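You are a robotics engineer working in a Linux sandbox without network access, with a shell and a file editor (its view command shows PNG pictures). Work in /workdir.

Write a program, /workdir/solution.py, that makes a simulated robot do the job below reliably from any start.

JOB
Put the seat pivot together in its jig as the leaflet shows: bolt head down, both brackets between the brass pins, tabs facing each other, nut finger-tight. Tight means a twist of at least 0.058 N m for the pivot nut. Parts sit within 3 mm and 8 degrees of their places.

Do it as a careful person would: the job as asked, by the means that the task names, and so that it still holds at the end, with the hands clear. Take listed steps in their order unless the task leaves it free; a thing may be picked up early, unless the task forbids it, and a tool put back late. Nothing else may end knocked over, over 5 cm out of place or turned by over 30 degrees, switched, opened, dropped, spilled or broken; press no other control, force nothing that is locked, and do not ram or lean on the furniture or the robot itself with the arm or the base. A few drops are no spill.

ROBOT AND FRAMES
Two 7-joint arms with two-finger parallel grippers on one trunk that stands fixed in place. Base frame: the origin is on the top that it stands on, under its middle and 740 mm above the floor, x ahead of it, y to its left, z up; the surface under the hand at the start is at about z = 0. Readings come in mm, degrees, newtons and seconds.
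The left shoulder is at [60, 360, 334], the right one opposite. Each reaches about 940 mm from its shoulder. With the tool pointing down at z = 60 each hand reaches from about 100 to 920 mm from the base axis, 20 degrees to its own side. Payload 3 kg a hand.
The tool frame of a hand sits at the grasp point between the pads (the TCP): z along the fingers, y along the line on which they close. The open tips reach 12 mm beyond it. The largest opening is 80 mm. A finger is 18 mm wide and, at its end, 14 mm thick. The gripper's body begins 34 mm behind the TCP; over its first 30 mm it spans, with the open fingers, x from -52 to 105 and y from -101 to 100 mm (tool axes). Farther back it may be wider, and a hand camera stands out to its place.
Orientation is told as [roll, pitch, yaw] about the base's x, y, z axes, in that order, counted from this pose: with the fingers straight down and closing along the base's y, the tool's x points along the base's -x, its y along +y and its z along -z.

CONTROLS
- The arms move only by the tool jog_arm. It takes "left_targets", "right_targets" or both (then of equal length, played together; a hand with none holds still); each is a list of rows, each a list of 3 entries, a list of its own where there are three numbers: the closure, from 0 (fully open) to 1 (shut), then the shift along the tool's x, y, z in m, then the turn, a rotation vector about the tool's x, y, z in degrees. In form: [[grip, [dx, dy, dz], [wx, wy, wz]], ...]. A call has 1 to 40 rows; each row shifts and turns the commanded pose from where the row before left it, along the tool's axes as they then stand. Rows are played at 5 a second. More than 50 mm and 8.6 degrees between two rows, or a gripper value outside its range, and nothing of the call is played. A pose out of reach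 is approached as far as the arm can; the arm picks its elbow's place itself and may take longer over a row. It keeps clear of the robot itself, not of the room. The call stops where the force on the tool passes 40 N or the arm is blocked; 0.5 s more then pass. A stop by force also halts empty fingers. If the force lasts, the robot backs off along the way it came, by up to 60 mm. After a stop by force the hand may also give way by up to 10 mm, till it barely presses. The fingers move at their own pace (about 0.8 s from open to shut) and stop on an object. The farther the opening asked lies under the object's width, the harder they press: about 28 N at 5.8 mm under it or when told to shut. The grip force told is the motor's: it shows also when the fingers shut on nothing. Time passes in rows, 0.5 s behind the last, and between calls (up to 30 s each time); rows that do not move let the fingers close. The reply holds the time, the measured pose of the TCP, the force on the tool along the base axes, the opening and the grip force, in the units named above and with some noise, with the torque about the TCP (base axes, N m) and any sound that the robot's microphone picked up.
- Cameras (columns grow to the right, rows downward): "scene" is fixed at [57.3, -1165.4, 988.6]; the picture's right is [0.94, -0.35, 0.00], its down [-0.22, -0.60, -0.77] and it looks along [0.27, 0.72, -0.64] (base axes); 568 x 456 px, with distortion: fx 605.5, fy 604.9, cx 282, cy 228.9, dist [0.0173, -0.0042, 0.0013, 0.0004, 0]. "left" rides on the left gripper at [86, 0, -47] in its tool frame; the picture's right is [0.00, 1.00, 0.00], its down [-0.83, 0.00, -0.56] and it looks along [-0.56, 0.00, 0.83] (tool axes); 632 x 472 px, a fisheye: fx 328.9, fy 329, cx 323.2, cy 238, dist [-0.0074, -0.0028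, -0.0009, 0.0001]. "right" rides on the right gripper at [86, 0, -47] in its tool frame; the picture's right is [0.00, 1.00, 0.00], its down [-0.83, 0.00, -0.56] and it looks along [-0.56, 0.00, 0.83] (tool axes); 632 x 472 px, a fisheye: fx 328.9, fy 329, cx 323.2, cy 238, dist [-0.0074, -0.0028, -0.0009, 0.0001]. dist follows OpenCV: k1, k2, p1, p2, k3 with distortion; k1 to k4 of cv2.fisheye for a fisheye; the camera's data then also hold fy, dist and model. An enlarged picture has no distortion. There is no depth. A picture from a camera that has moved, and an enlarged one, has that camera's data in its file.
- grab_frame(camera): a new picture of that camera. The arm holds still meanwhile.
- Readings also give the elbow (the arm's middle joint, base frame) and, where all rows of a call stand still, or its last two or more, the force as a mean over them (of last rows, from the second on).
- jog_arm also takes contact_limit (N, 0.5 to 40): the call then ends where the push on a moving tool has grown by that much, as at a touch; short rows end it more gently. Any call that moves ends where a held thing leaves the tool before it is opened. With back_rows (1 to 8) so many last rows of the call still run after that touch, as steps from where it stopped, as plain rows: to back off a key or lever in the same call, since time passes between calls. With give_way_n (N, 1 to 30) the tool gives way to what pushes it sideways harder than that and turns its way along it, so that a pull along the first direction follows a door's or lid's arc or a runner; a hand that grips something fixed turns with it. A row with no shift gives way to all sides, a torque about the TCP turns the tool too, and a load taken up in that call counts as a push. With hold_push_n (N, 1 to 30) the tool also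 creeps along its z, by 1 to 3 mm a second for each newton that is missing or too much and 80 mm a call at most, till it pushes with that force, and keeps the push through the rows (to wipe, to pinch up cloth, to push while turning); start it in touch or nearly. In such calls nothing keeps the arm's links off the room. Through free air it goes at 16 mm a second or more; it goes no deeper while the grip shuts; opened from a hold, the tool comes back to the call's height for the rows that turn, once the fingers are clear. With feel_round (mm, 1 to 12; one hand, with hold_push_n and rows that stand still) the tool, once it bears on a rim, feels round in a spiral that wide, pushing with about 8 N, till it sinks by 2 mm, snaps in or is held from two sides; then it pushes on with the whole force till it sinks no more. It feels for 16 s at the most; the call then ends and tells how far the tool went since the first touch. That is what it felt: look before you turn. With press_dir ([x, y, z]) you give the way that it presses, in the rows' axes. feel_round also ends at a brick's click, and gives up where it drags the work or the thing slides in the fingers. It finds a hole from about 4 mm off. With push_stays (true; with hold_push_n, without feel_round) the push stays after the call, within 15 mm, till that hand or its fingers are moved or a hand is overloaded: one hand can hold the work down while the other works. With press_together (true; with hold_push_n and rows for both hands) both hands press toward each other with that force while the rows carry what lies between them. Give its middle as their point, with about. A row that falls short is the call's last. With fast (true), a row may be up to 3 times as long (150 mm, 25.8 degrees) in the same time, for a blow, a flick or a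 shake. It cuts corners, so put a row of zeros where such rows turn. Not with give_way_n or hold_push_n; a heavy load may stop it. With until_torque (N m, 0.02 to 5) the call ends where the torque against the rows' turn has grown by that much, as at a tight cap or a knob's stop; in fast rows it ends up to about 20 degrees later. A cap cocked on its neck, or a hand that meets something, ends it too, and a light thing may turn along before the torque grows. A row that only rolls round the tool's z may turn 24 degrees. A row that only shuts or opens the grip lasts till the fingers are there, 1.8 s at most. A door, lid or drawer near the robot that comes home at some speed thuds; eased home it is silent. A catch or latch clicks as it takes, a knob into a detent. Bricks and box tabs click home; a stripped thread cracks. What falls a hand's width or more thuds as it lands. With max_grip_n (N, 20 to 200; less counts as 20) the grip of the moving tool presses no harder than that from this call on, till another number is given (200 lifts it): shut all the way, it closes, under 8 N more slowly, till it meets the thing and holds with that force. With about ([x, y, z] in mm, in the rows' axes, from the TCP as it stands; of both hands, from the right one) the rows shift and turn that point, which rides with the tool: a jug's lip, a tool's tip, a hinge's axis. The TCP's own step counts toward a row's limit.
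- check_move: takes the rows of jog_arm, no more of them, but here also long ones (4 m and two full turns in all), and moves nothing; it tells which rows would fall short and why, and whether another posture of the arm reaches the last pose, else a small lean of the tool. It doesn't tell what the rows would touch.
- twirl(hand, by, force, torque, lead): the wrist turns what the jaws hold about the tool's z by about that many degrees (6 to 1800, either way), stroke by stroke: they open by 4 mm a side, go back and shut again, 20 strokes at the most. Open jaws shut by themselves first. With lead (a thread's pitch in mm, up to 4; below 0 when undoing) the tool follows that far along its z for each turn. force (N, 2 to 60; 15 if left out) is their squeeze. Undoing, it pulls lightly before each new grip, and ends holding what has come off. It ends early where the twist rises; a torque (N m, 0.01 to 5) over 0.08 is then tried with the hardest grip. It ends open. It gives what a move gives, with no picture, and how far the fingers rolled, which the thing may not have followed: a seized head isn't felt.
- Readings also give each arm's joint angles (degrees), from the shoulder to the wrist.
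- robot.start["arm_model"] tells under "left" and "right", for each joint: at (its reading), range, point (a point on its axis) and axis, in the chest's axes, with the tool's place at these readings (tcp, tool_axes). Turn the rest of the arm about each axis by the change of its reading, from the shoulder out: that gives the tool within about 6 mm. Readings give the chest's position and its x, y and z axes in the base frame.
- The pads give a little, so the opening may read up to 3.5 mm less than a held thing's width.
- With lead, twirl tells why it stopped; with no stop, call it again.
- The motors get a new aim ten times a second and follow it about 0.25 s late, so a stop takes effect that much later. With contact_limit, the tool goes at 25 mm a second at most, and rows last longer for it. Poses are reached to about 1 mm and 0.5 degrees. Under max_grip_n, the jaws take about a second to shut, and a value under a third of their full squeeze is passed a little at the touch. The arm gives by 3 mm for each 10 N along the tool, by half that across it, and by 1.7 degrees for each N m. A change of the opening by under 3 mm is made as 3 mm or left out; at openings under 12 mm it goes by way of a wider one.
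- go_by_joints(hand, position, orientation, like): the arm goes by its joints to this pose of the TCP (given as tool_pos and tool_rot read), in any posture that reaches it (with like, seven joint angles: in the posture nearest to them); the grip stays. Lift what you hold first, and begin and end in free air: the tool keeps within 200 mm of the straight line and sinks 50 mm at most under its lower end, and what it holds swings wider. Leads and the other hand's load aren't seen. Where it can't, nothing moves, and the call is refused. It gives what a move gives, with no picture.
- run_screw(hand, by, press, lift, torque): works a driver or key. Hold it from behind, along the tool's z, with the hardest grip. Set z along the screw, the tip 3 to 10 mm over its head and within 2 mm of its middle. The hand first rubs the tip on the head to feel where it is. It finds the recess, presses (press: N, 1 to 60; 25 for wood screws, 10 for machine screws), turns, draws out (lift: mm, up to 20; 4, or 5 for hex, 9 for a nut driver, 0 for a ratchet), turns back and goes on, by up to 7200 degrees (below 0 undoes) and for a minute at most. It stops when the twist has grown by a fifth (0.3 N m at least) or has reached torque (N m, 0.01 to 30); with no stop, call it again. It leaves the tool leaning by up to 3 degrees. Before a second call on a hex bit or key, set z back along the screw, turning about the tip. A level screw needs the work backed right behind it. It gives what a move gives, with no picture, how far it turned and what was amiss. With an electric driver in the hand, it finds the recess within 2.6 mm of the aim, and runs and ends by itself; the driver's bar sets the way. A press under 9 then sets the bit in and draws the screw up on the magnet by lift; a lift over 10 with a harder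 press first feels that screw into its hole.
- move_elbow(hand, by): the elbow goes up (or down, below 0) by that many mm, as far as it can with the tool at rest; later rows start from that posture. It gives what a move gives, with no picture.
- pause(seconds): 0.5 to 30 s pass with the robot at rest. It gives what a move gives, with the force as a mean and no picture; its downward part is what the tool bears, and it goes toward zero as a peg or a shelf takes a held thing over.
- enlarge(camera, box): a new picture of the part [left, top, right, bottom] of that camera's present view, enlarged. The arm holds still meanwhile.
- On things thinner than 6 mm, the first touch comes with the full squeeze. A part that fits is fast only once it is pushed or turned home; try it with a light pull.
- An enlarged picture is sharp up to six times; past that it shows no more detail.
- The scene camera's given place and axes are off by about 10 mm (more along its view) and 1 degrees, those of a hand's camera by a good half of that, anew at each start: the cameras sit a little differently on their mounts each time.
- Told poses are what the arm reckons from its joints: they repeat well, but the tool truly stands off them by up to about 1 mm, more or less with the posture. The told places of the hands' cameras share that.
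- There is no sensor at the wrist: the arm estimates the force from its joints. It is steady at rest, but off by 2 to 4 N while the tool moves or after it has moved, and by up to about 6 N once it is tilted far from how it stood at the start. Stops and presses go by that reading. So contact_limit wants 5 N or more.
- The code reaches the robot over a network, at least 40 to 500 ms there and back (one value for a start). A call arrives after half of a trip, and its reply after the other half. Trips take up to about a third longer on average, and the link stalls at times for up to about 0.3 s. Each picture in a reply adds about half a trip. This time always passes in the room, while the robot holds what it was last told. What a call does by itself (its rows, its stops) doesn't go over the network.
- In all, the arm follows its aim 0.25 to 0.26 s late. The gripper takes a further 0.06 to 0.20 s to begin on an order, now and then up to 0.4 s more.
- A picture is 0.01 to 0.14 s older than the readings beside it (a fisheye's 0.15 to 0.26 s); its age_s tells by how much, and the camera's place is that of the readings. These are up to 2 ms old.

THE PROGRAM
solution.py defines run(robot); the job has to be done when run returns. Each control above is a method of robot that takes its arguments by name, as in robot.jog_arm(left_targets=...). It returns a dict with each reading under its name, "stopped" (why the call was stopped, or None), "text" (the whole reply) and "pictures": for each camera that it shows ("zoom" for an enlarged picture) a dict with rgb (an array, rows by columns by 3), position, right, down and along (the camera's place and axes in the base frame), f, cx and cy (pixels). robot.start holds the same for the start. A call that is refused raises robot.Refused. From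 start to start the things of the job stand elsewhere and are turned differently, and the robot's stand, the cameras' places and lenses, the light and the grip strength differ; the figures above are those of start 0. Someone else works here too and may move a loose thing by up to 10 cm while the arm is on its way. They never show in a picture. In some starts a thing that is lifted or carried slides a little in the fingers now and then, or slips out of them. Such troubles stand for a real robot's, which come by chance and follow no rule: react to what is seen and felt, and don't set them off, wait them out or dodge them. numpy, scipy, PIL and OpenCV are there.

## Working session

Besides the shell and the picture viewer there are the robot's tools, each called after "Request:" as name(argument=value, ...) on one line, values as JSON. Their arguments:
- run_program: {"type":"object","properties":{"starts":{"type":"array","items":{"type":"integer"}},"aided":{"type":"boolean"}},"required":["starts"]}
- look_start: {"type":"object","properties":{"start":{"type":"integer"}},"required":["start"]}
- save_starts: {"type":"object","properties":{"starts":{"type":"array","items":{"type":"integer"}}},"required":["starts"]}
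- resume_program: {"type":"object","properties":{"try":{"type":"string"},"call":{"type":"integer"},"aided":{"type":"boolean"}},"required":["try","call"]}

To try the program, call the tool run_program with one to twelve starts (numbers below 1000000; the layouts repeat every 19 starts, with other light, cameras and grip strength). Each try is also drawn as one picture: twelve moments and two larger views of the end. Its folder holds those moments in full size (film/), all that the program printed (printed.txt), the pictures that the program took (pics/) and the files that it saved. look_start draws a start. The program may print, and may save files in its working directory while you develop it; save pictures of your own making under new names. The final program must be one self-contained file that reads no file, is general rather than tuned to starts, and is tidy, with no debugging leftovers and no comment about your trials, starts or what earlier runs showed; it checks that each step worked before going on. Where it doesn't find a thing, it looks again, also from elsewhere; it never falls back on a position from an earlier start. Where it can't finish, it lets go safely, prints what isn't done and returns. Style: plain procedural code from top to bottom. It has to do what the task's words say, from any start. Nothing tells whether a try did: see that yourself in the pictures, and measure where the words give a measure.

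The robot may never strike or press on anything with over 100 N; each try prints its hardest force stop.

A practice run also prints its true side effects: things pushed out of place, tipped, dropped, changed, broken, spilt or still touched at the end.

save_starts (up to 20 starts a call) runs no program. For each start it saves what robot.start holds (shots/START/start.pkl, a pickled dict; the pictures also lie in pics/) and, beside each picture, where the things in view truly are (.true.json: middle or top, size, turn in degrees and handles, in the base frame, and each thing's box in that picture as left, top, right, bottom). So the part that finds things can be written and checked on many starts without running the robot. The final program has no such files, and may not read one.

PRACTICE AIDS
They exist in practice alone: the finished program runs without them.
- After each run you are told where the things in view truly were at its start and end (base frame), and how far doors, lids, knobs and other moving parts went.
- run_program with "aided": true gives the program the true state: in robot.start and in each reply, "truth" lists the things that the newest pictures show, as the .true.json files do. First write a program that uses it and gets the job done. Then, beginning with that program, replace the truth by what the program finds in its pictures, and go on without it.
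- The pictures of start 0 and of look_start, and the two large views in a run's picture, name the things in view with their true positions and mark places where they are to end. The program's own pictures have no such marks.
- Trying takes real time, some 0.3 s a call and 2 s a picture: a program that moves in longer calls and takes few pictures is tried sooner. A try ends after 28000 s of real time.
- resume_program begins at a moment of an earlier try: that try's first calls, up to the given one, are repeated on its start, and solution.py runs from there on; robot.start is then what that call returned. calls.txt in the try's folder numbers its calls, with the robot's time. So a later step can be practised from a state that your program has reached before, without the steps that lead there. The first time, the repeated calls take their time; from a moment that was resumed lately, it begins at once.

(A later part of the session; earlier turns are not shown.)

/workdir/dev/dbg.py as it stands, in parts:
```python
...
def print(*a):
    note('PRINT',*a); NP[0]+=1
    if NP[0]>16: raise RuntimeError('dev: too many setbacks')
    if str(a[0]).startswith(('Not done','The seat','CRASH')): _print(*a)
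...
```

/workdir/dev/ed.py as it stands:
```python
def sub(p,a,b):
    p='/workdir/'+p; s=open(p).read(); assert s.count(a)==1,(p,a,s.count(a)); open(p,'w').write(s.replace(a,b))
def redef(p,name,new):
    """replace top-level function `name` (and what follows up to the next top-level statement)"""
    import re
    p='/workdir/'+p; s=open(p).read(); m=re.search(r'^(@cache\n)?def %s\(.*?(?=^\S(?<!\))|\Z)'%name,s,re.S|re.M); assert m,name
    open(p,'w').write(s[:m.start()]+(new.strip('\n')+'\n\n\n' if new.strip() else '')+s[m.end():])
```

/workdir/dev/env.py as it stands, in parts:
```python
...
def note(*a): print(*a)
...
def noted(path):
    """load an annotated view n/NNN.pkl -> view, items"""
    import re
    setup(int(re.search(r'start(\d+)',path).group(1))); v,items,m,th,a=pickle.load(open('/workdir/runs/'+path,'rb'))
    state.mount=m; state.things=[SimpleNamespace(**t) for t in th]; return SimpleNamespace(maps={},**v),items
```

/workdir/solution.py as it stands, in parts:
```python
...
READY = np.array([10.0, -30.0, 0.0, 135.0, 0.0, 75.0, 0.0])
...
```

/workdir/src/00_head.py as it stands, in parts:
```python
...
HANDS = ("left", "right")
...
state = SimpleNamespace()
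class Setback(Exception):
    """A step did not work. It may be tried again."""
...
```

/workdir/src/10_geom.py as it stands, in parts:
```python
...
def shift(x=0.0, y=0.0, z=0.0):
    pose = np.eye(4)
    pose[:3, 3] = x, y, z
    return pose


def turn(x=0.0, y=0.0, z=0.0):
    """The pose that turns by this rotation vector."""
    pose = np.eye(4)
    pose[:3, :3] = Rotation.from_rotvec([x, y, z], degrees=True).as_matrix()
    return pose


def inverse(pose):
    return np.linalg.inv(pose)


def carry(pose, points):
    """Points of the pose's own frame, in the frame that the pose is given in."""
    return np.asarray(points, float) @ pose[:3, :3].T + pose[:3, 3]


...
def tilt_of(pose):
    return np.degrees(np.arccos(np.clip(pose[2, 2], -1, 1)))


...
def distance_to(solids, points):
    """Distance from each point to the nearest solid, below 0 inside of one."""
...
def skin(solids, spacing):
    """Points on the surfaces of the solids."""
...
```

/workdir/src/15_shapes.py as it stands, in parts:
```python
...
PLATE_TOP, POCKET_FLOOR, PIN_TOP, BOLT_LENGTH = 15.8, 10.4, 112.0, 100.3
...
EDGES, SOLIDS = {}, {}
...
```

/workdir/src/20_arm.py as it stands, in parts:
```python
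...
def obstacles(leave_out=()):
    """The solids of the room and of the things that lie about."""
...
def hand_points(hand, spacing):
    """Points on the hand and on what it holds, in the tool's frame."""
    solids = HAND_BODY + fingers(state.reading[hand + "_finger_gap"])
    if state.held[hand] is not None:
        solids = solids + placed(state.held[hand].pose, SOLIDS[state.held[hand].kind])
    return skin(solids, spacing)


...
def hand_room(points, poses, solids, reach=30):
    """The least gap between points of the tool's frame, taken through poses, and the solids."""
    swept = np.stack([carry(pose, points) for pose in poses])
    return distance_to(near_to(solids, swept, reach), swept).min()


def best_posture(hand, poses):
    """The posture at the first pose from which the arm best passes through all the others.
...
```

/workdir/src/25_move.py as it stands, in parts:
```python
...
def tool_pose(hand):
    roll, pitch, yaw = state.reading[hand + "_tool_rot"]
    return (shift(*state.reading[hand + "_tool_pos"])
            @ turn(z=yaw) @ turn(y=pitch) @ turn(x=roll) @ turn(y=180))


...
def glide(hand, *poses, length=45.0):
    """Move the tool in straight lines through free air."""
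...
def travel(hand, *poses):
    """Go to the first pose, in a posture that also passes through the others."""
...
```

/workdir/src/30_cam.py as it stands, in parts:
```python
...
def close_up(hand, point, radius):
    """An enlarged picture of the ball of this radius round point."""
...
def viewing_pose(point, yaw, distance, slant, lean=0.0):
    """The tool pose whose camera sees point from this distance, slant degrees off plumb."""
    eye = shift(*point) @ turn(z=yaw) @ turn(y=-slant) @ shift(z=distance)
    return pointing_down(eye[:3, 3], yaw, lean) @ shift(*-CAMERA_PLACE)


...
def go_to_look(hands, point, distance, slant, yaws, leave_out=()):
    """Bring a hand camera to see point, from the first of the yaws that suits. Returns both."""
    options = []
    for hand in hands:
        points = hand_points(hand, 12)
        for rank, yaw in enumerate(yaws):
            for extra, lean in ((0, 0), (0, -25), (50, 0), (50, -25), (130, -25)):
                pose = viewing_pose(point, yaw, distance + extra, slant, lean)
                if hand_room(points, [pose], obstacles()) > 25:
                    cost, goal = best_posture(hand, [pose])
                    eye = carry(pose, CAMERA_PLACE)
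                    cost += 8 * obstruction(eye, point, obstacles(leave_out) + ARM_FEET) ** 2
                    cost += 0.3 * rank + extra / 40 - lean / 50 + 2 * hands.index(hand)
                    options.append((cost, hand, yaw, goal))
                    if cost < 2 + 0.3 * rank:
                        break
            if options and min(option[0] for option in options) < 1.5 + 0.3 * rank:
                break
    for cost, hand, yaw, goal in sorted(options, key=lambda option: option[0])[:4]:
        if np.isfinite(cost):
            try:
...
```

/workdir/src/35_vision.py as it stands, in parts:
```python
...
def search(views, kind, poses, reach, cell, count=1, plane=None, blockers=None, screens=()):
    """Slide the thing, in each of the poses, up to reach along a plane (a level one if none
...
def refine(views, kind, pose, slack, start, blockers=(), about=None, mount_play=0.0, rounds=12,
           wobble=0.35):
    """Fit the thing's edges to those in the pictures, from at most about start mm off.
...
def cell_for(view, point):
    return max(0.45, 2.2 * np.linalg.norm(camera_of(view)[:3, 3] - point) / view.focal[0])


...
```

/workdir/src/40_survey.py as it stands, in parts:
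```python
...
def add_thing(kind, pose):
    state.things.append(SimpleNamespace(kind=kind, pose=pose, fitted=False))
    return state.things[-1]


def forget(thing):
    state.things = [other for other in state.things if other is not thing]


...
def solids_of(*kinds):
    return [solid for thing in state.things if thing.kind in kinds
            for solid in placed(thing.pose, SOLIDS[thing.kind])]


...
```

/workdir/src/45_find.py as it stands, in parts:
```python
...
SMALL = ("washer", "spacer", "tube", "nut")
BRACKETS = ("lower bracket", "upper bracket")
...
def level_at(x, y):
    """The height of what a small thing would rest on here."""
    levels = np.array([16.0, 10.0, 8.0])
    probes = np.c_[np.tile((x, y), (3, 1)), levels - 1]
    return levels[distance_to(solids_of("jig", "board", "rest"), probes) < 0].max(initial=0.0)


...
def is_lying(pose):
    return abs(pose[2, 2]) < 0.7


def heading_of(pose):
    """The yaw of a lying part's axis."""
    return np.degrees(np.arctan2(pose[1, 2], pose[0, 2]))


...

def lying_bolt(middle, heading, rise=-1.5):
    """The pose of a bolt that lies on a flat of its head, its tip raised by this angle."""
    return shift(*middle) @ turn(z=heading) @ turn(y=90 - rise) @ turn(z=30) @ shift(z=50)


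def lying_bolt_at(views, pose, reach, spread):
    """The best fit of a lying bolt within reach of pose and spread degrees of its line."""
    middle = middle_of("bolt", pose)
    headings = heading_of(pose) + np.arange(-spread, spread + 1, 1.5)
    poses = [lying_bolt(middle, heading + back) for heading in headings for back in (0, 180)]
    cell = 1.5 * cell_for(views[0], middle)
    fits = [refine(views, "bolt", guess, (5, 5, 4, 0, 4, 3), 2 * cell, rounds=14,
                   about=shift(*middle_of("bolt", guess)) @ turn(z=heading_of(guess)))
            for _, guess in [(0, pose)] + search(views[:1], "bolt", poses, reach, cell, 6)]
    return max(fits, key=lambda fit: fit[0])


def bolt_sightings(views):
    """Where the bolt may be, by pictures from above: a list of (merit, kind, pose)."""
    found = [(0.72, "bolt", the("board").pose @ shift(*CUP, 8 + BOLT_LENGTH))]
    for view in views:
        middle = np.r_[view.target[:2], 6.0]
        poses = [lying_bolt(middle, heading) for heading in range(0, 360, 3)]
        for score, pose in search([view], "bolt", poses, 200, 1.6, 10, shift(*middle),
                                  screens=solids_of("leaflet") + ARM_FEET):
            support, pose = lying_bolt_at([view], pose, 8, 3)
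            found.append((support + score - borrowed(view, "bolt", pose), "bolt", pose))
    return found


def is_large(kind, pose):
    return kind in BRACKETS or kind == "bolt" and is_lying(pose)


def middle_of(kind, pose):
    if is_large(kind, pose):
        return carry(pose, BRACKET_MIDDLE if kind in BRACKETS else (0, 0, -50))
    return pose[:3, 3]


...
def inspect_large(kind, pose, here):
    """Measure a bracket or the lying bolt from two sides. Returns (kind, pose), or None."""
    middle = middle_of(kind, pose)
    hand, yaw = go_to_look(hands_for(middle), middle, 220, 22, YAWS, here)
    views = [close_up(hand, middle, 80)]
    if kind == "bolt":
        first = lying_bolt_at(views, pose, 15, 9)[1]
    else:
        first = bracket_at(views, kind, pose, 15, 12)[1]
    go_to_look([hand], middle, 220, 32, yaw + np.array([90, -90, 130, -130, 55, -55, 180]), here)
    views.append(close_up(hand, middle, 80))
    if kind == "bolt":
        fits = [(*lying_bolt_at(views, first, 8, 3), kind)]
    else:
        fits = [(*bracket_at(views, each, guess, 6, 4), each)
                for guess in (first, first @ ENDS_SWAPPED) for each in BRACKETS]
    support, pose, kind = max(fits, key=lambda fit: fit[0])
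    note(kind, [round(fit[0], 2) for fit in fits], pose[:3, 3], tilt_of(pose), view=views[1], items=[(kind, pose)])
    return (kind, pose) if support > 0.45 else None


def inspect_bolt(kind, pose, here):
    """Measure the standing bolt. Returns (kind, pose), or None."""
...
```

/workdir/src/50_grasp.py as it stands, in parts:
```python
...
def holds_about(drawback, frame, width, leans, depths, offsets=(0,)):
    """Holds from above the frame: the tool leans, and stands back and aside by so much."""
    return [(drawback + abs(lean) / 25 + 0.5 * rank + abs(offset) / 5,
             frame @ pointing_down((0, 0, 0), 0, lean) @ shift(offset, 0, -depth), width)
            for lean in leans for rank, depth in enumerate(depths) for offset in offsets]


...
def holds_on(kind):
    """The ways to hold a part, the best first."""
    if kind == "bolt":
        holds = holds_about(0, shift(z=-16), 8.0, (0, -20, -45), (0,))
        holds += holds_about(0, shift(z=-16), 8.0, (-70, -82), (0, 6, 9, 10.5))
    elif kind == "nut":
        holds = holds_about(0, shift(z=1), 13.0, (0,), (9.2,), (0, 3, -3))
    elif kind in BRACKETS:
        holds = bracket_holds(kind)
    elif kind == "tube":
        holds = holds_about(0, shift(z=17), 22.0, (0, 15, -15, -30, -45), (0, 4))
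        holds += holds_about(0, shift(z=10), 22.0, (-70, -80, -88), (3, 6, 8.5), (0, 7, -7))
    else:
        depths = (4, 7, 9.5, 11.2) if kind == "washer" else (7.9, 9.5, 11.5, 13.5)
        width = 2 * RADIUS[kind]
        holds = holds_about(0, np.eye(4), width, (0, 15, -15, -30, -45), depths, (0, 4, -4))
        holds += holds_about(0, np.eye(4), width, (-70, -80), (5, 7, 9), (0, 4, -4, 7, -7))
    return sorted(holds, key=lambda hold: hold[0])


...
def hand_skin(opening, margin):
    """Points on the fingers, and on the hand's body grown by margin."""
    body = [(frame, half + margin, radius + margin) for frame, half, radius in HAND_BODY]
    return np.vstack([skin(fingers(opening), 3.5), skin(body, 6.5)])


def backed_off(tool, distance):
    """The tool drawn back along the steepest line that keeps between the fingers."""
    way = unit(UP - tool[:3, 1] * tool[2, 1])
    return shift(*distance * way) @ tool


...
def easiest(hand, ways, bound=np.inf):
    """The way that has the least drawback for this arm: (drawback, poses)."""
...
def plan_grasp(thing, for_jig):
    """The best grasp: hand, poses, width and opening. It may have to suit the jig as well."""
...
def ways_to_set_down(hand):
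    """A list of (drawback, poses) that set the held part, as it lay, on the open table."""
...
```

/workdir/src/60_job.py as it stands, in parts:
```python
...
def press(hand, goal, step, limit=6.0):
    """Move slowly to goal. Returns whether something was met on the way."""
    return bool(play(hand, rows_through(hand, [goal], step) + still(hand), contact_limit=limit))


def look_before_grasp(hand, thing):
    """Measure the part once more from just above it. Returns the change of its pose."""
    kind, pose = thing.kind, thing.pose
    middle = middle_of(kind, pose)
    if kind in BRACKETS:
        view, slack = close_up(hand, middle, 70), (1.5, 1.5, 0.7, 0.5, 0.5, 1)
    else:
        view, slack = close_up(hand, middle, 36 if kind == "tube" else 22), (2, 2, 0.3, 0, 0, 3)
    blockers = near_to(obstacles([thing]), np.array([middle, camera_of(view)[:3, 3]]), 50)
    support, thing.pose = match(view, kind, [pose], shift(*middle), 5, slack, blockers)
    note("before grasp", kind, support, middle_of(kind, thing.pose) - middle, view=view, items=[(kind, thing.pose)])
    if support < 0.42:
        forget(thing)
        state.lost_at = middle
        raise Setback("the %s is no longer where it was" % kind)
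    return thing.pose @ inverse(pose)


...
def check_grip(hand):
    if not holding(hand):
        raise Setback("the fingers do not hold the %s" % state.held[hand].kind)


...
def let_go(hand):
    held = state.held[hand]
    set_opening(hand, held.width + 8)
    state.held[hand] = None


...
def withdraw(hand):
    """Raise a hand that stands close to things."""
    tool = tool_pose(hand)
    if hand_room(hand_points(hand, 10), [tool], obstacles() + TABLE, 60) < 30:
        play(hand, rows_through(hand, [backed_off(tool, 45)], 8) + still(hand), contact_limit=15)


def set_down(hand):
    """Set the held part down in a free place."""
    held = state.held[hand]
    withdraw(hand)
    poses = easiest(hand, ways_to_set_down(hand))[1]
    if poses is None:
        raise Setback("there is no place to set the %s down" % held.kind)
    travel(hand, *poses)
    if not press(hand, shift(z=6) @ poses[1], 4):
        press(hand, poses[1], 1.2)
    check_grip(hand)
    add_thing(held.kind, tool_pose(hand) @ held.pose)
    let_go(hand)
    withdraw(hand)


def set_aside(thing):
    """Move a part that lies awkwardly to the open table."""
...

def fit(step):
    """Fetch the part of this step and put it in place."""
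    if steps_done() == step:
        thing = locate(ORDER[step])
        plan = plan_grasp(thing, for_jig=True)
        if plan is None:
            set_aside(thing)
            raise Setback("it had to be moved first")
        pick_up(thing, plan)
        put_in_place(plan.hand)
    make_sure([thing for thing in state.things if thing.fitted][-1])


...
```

View /workdir/v/a.png

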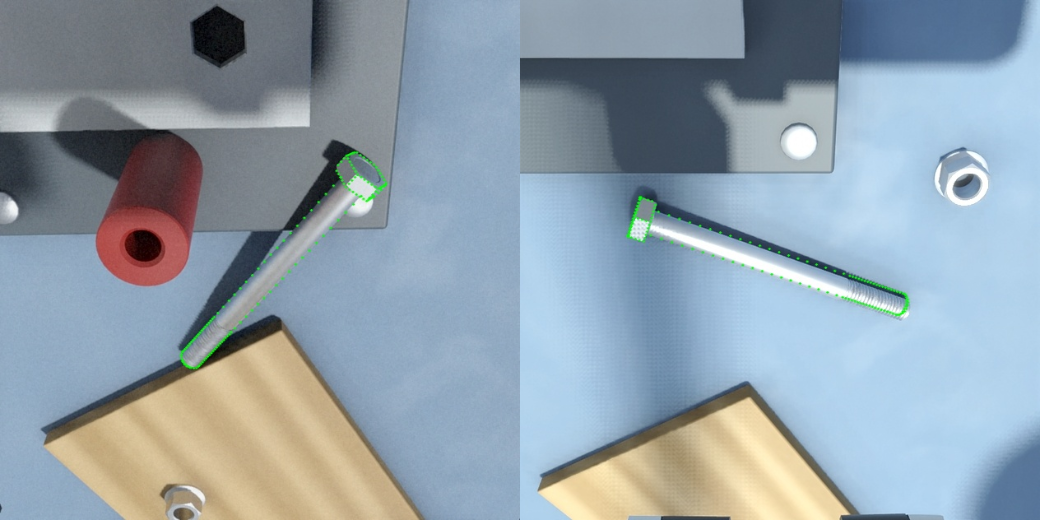

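```bash
cd /workdir && cat > dev/e1.py <<'E'
from ed import *
F='src/45_find.py'; G='src/50_grasp.py'; J='src/60_job.py'; C='src/30_cam.py'
redef(F,'lying_bolt','''def lying_bolt(middle, heading):
    """The pose of a bolt that lies here, on a flat of its head and on what is under it."""
    along, slopes = np.linspace(-49, 49, 11), np.linspace(-0.3, 0.3, 121)
    line = shift(*middle[:2]) @ turn(z=heading)
    needed = [level_at(*carry(line, (x, 0, 0))[:2]) + (6.5 if x < -45 else 4) for x in along]
    heights = (needed - np.outer(slopes, along)).max(1)
    best = (heights - 4.5 * slopes).argmin()
    return (line @ shift(z=heights[best]) @ turn(y=90 - np.degrees(slopes[best]))
            @ turn(z=30) @ shift(z=50))
''')
redef(F,'lying_bolt_at','''def lying_bolt_at(views, pose, reach, spread):
    """The best fit of a lying bolt within reach of pose and spread degrees of its line."""
    middle = middle_of("bolt", pose)
    headings = heading_of(pose) + np.arange(-spread, spread + 1, 1.5)
    poses = [lying_bolt(middle, heading + back) for heading in headings for back in (0, 180)]
    cell, fits = 1.5 * cell_for(views[0], middle), []
    for _, guess in [(0, pose)] + search(views[:1], "bolt", poses, reach, cell, 6):
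        for play, start, doubt in ((0.3, 2 * cell, 0), (0.3, cell, 0), (4, 2 * cell, 0.08)):
            middle, heading = middle_of("bolt", guess), heading_of(guess)
            guess = lying_bolt(middle, heading)
            support, guess = refine(views, "bolt", guess, (5, 5, play, 0, play, 3), start, rounds=9,
                                    about=shift(*middle_of("bolt", guess)) @ turn(z=heading))
            if carry(guess, [(0, 0, 0), (0, 0, -BOLT_LENGTH)])[:, 2].min() > 3:
                fits.append((support - doubt, guess))
    return max(fits + [(0, pose)], key=lambda fit: fit[0])
''')
sub(F,'''        middle = np.r_[view.target[:2], 6.0]
        poses = [lying_bolt(middle, heading) for heading in range(0, 360, 3)]
        for score, pose in search([view], "bolt", poses, 200, 1.6, 10, shift(*middle),
''','''        plane = shift(*view.target[:2], 6)
        poses = [shift(*view.target[:2]) @ turn(z=heading) @ lying_bolt((0, 0), 0)
                 for heading in range(0, 360, 3)]
        for score, pose in search([view], "bolt", poses, 200, 1.6, 10, plane,
''')
sub(F,'''    return (kind, pose) if support > 0.45 else None


def inspect_bolt''','''    return (kind, pose) if support > 0.42 else None


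def inspect_bolt''')
sub(G,'''        holds += holds_about(0, shift(z=-16), 8.0, (-70, -82), (0, 6, 9, 10.5))
''','''        for along, drawback in ((42, 0), (30, 0.3), (18, 1), (54, 1), (8, 4), (68, 4), (82, 4)):
            for lean, extra in ((-85, 0), (-76, 0), (-92, 1), (-110, 4), (-125, 5)):
                holds += holds_about(drawback + extra, shift(z=-along) @ turn(y=-lean), 8.0, (0,),
                                     (6, 8, 9.5, 11))
''')
redef(G,'ways_to_set_down','''def ways_to_set_down(hand, tool):
    """A list of (drawback, poses) that set the held part on the open table, tool tilted so."""
    held = state.held[hand]
    middle = middle_of(held.kind, tool @ held.pose)
    lowest = carry(tool @ held.pose, skin(SOLIDS[held.kind], 3))[:, 2].min()
    lowest_of_hand = carry(tool, hand_skin(held.width + 8, 2))[:, 2].min() - 1
    if lowest - lowest_of_hand > 4:
        return []
    grid = np.array([(x, y, 5.0) for x in range(260, 561, 30) for y in range(-540, 361, 30)])
    wanted = 110 if held.kind in BRACKETS + ("bolt",) else 65
    gaps = np.minimum(distance_to(obstacles(), grid),
                      distance_to(solids_of("jig", "leaflet"), grid) - 45)
    costs = 8 * np.maximum(1 - gaps / wanted, 0) + np.linalg.norm(grid - middle, axis=1) / 300
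    points, ways = hand_points(hand, 6), []
    for i in np.argsort(costs)[[0, 1, 2, 4, 7, 11, 16, 22]]:
        for yaw in range(0, 360, 45):
            down = (shift(*grid[i, :2], -min(lowest, lowest_of_hand)) @ turn(z=yaw)
                    @ shift(*-middle[:2]) @ tool)
            poses = [shift(z=45) @ down, down, cleared(down, held.kind)]
            if hand_room(points, poses, obstacles()) > 12:
                ways.append((costs[i], poses))
    return ways


def cleared(tool, kind):
    """Where the tool goes once it has let go of a part that it has set down."""
    return backed_off(tool, 45) if kind in SMALL else shift(z=15) @ tool @ shift(z=-45)


def plan_to_set_down(hand):
    """The poses that set the held part down: the bolt on its head, anything else as it lay."""
    held = state.held[hand]
    as_it_lay = held.taken_from @ inverse(held.pose)
    if held.kind == "bolt" and not is_lying(held.taken_from):
        return [shift(z=45) @ as_it_lay, as_it_lay, shift(z=45) @ as_it_lay]
    tools = [as_it_lay, held.taken_at]
    if held.kind == "bolt":
        tools.insert(0, shift(*held.taken_from[:3, 3]) @ inverse(held.pose))
    for tool in tools:
        poses = easiest(hand, ways_to_set_down(hand, tool))[1]
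        if poses is not None:
            return poses
    raise Setback("there is no place to set the %s down" % held.kind)
''')
redef(J,'set_down','''def set_down(hand):
    """Set the held part down in a free place."""
    held = state.held[hand]
    withdraw(hand)
    above, down, clear = plan_to_set_down(hand)
    travel(hand, above, down, clear)
    if not press(hand, shift(z=6) @ down, 4):
        press(hand, down, 1.2)
    check_grip(hand)
    note("set down", tool_pose(hand)[:3, 3] - down[:3, 3], (tool_pose(hand) @ held.pose)[:3, 3], tilt_of(tool_pose(hand) @ held.pose), tilt_of(down))
    add_thing(held.kind, tool_pose(hand) @ held.pose)
    let_go(hand)
    glide(hand, clear, length=8)
''')
sub(J,'''    if kind in BRACKETS:
        view, slack = close_up(hand, middle, 70), (1.5, 1.5, 0.7, 0.5, 0.5, 1)
''','''    if is_large(kind, pose):
        view, slack = close_up(hand, middle, 70), (1.5, 1.5, 0.7, 0.5, 0.5, 1)
''')
sub(J,'''    if kind == "bolt":
        head = carry''','''    if kind == "bolt" and not is_lying(held.taken_from):
        head = carry''')
sub(J,'''        plan = plan_grasp(thing, for_jig=True)
        if plan is None:
            set_aside(thing)
            raise Setback("it had to be moved first")
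''','''        plan = plan_grasp(thing, for_jig=True) if right_side_up(thing) else None
        if plan is None:
            set_aside(thing)
            raise Setback("it had to be moved first")
''')
sub(J,'''def fit(step):''','''def right_side_up(thing):
    return thing.kind in ("washer", "spacer", "tube") or thing.pose[2, 2] > 0.6


def fit(step):''')
sub(C,'''            for extra, lean in ((0, 0), (0, -25), (50, 0), (50, -25), (130, -25)):
                pose = viewing_pose(point, yaw, distance + extra, slant, lean)
''','''            for extra, least_slant, lean in ((0, 0, 0), (0, 0, -25), (50, 0, 0), (50, 0, -25),
                                             (55, 40, 0), (55, 40, 25), (130, 0, -25), (130, 40, 0)):
                pose = viewing_pose(point, yaw, distance + extra, max(slant, least_slant), lean)
''')
sub(C,'extra / 40 - lean / 50','extra / 40 + abs(lean) / 50')
E
cd dev && python3 e1.py; cat > t.py <<'E'
exec(open('/workdir/dev/env.py').read())
import glob,re
for run in ['028_start8','028_start12','027_start19','027_start22','027_start24']:
    tr=[l for l in open(f'/workdir/runs/{run}/truth.txt') if 'bolt' in l][-1].strip()
    n=[re.search(r'\[(\d+)\]',l).group(1) for l in open(f'/workdir/runs/{run}/notes.txt') if 'around' in l][0]
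    fs=sorted(glob.glob(f'/workdir/runs/{run}/state_*'),key=lambda f:int(f.split('_')[-1][:-4]))
    v,_=noted(f'{run}/n/{int(n):03d}.pkl'); state.things=[t for t in state.things if t.kind!='bolt']
    t0=time.time(); S=sorted(bolt_sightings([v]),key=lambda s:-s[0])
    print(run,tr,[(round(m,2),middle_of(k,p).round().tolist(),round(tilt_of(p))) for m,k,p in S[:3]],round(time.time()-t0))
    for h in HANDS: state.reading[h+'_joint angles']=READY
    if is_lying(S[0][2]):
        t=add_thing('bolt',S[0][2]); t0=time.time(); p=plan_grasp(t,False)
        if p:
            H=inverse(t.pose)@p.poses[1]; print('  ',p.hand,H[:3,3].round(),round(tilt_of(H)),H[2,0].round(1),round(time.time()-t0))
            forget(t); state.held[p.hand]=SimpleNamespace(kind=t.kind,width=p.width,pose=inverse(H),taken_at=p.poses[1],taken_from=t.pose)
            q=plan_to_set_down(p.hand); P=q[1]@inverse(H); print('  ',P[:3,3].round(),round(tilt_of(P)),best_posture(p.hand,q),round(time.time()-t0))
E
python3 t.py
```

```text
028_start8 c89 pivot bolt [359, -104, 11] yaw -52 tilt 99 [(np.float64(0.81), [359.0, -104.0, 10.0], 97), (0.72, [326.0, 118.0, 108.0], 0), (np.float64(0.49), [398.0, -58.0, 5.0], 91)] 6
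grasp cost 3.5042499099674274
   right [ -7.   7. -53.] 95 1.0 0
   [421. 203.   4.] 97 (np.float64(0.36628176322447364), array([ 51.4,  42.6,   2.7, 104.8,   1.7,  13.5,  43. ])) 0
028_start12 c86 pivot bolt [337, -34, 5] yaw 67 tilt 92 [(np.float64(0.73), [388.0, 44.0, 5.0], 91), (0.72, [318.0, 220.0, 108.0], 0), (np.float64(0.71), [393.0, 47.0, 5.0], 91)] 6
grasp cost inf
027_start19 c88 pivot bolt [459, -132, 15] yaw -73 tilt 103 [(0.72, [423.0, 204.0, 108.0], 0), (np.float64(0.52), [342.0, 71.0, 12.0], 90), (np.float64(0.51), [344.0, 86.0, 13.0], 91)] 6
027_start22 c88 pivot bolt [371, -85, 18] yaw 180 tilt 96 [(np.float64(0.84), [372.0, -85.0, 17.0], 96), (np.float64(0.8), [371.0, -84.0, 17.0], 96), (0.72, [334.0, 136.0, 108.0], 0)] 6
grasp cost 2.4364927028888435
   right [ -7.   4. -29.] 95 1.0 0
   [350. 300. 100.] 0 (np.float64(1.5931417613016405), array([28.9, 71.4, 33.2, 67.1, 50.3, 80.4, 53. ])) 1
027_start24 c87 pivot bolt [373, -40, 11] yaw 40 tilt 85 [(np.float64(0.81), [374.0, -39.0, 10.0], 86), (np.float64(0.75), [238.0, 21.0, 12.0], 90), (np.float64(0.75), [312.0, 1.0, 5.0], 91)] 6
grasp cost 2.3061090548904537
   right [ -7.   4. -41.] 95 1.0 0
   [ 530. -480.  100.] 0 (np.float64(1.5260598655903257), array([-52.4,  35.9,  12.8, 127.2,  74.7,  81.9,  19. ])) 1
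```

```bash
cd /workdir && ls && wc -l src/* dev/*.py
```

```text
dev
drops.json
pics
resume.txt
runs
shots
solution.py
src
start0
v
    35 src/00_head.py
   114 src/10_geom.py
   190 src/15_shapes.py
   246 src/20_arm.py
   141 src/25_move.py
   105 src/30_cam.py
   231 src/35_vision.py
   108 src/40_survey.py
   407 src/45_find.py
   265 src/50_grasp.py
   500 src/60_job.py
    49 dev/base.py
     6 dev/build.py
    17 dev/collect0.py
    41 dev/collect1.py
    30 dev/collect2.py
    73 dev/dbg.py
   136 dev/e1.py
    32 dev/e_bound.py
    28 dev/e_margin.py
     7 dev/ed.py
    47 dev/env.py
    61 dev/fit0.py
    36 dev/fit1.py
     7 dev/lg.py
    19 dev/m_br.py
    31 dev/m_br2.py
    17 dev/m_jig.py
    10 dev/m_leaf.py
    27 dev/m_misc.py
    25 dev/m_rings.py
     5 dev/pics.py
    13 dev/sheet.py
    17 dev/sum.py
    16 dev/t.py
    16 dev/t2.py
    10 dev/t_big.py
    16 dev/t_br.py
    17 dev/t_ik.py
    31 dev/t_plan.py
    17 dev/t_red.py
    13 dev/t_spots.py
    11 dev/t_stock.py
    19 dev/tri.py
  3242 total
```

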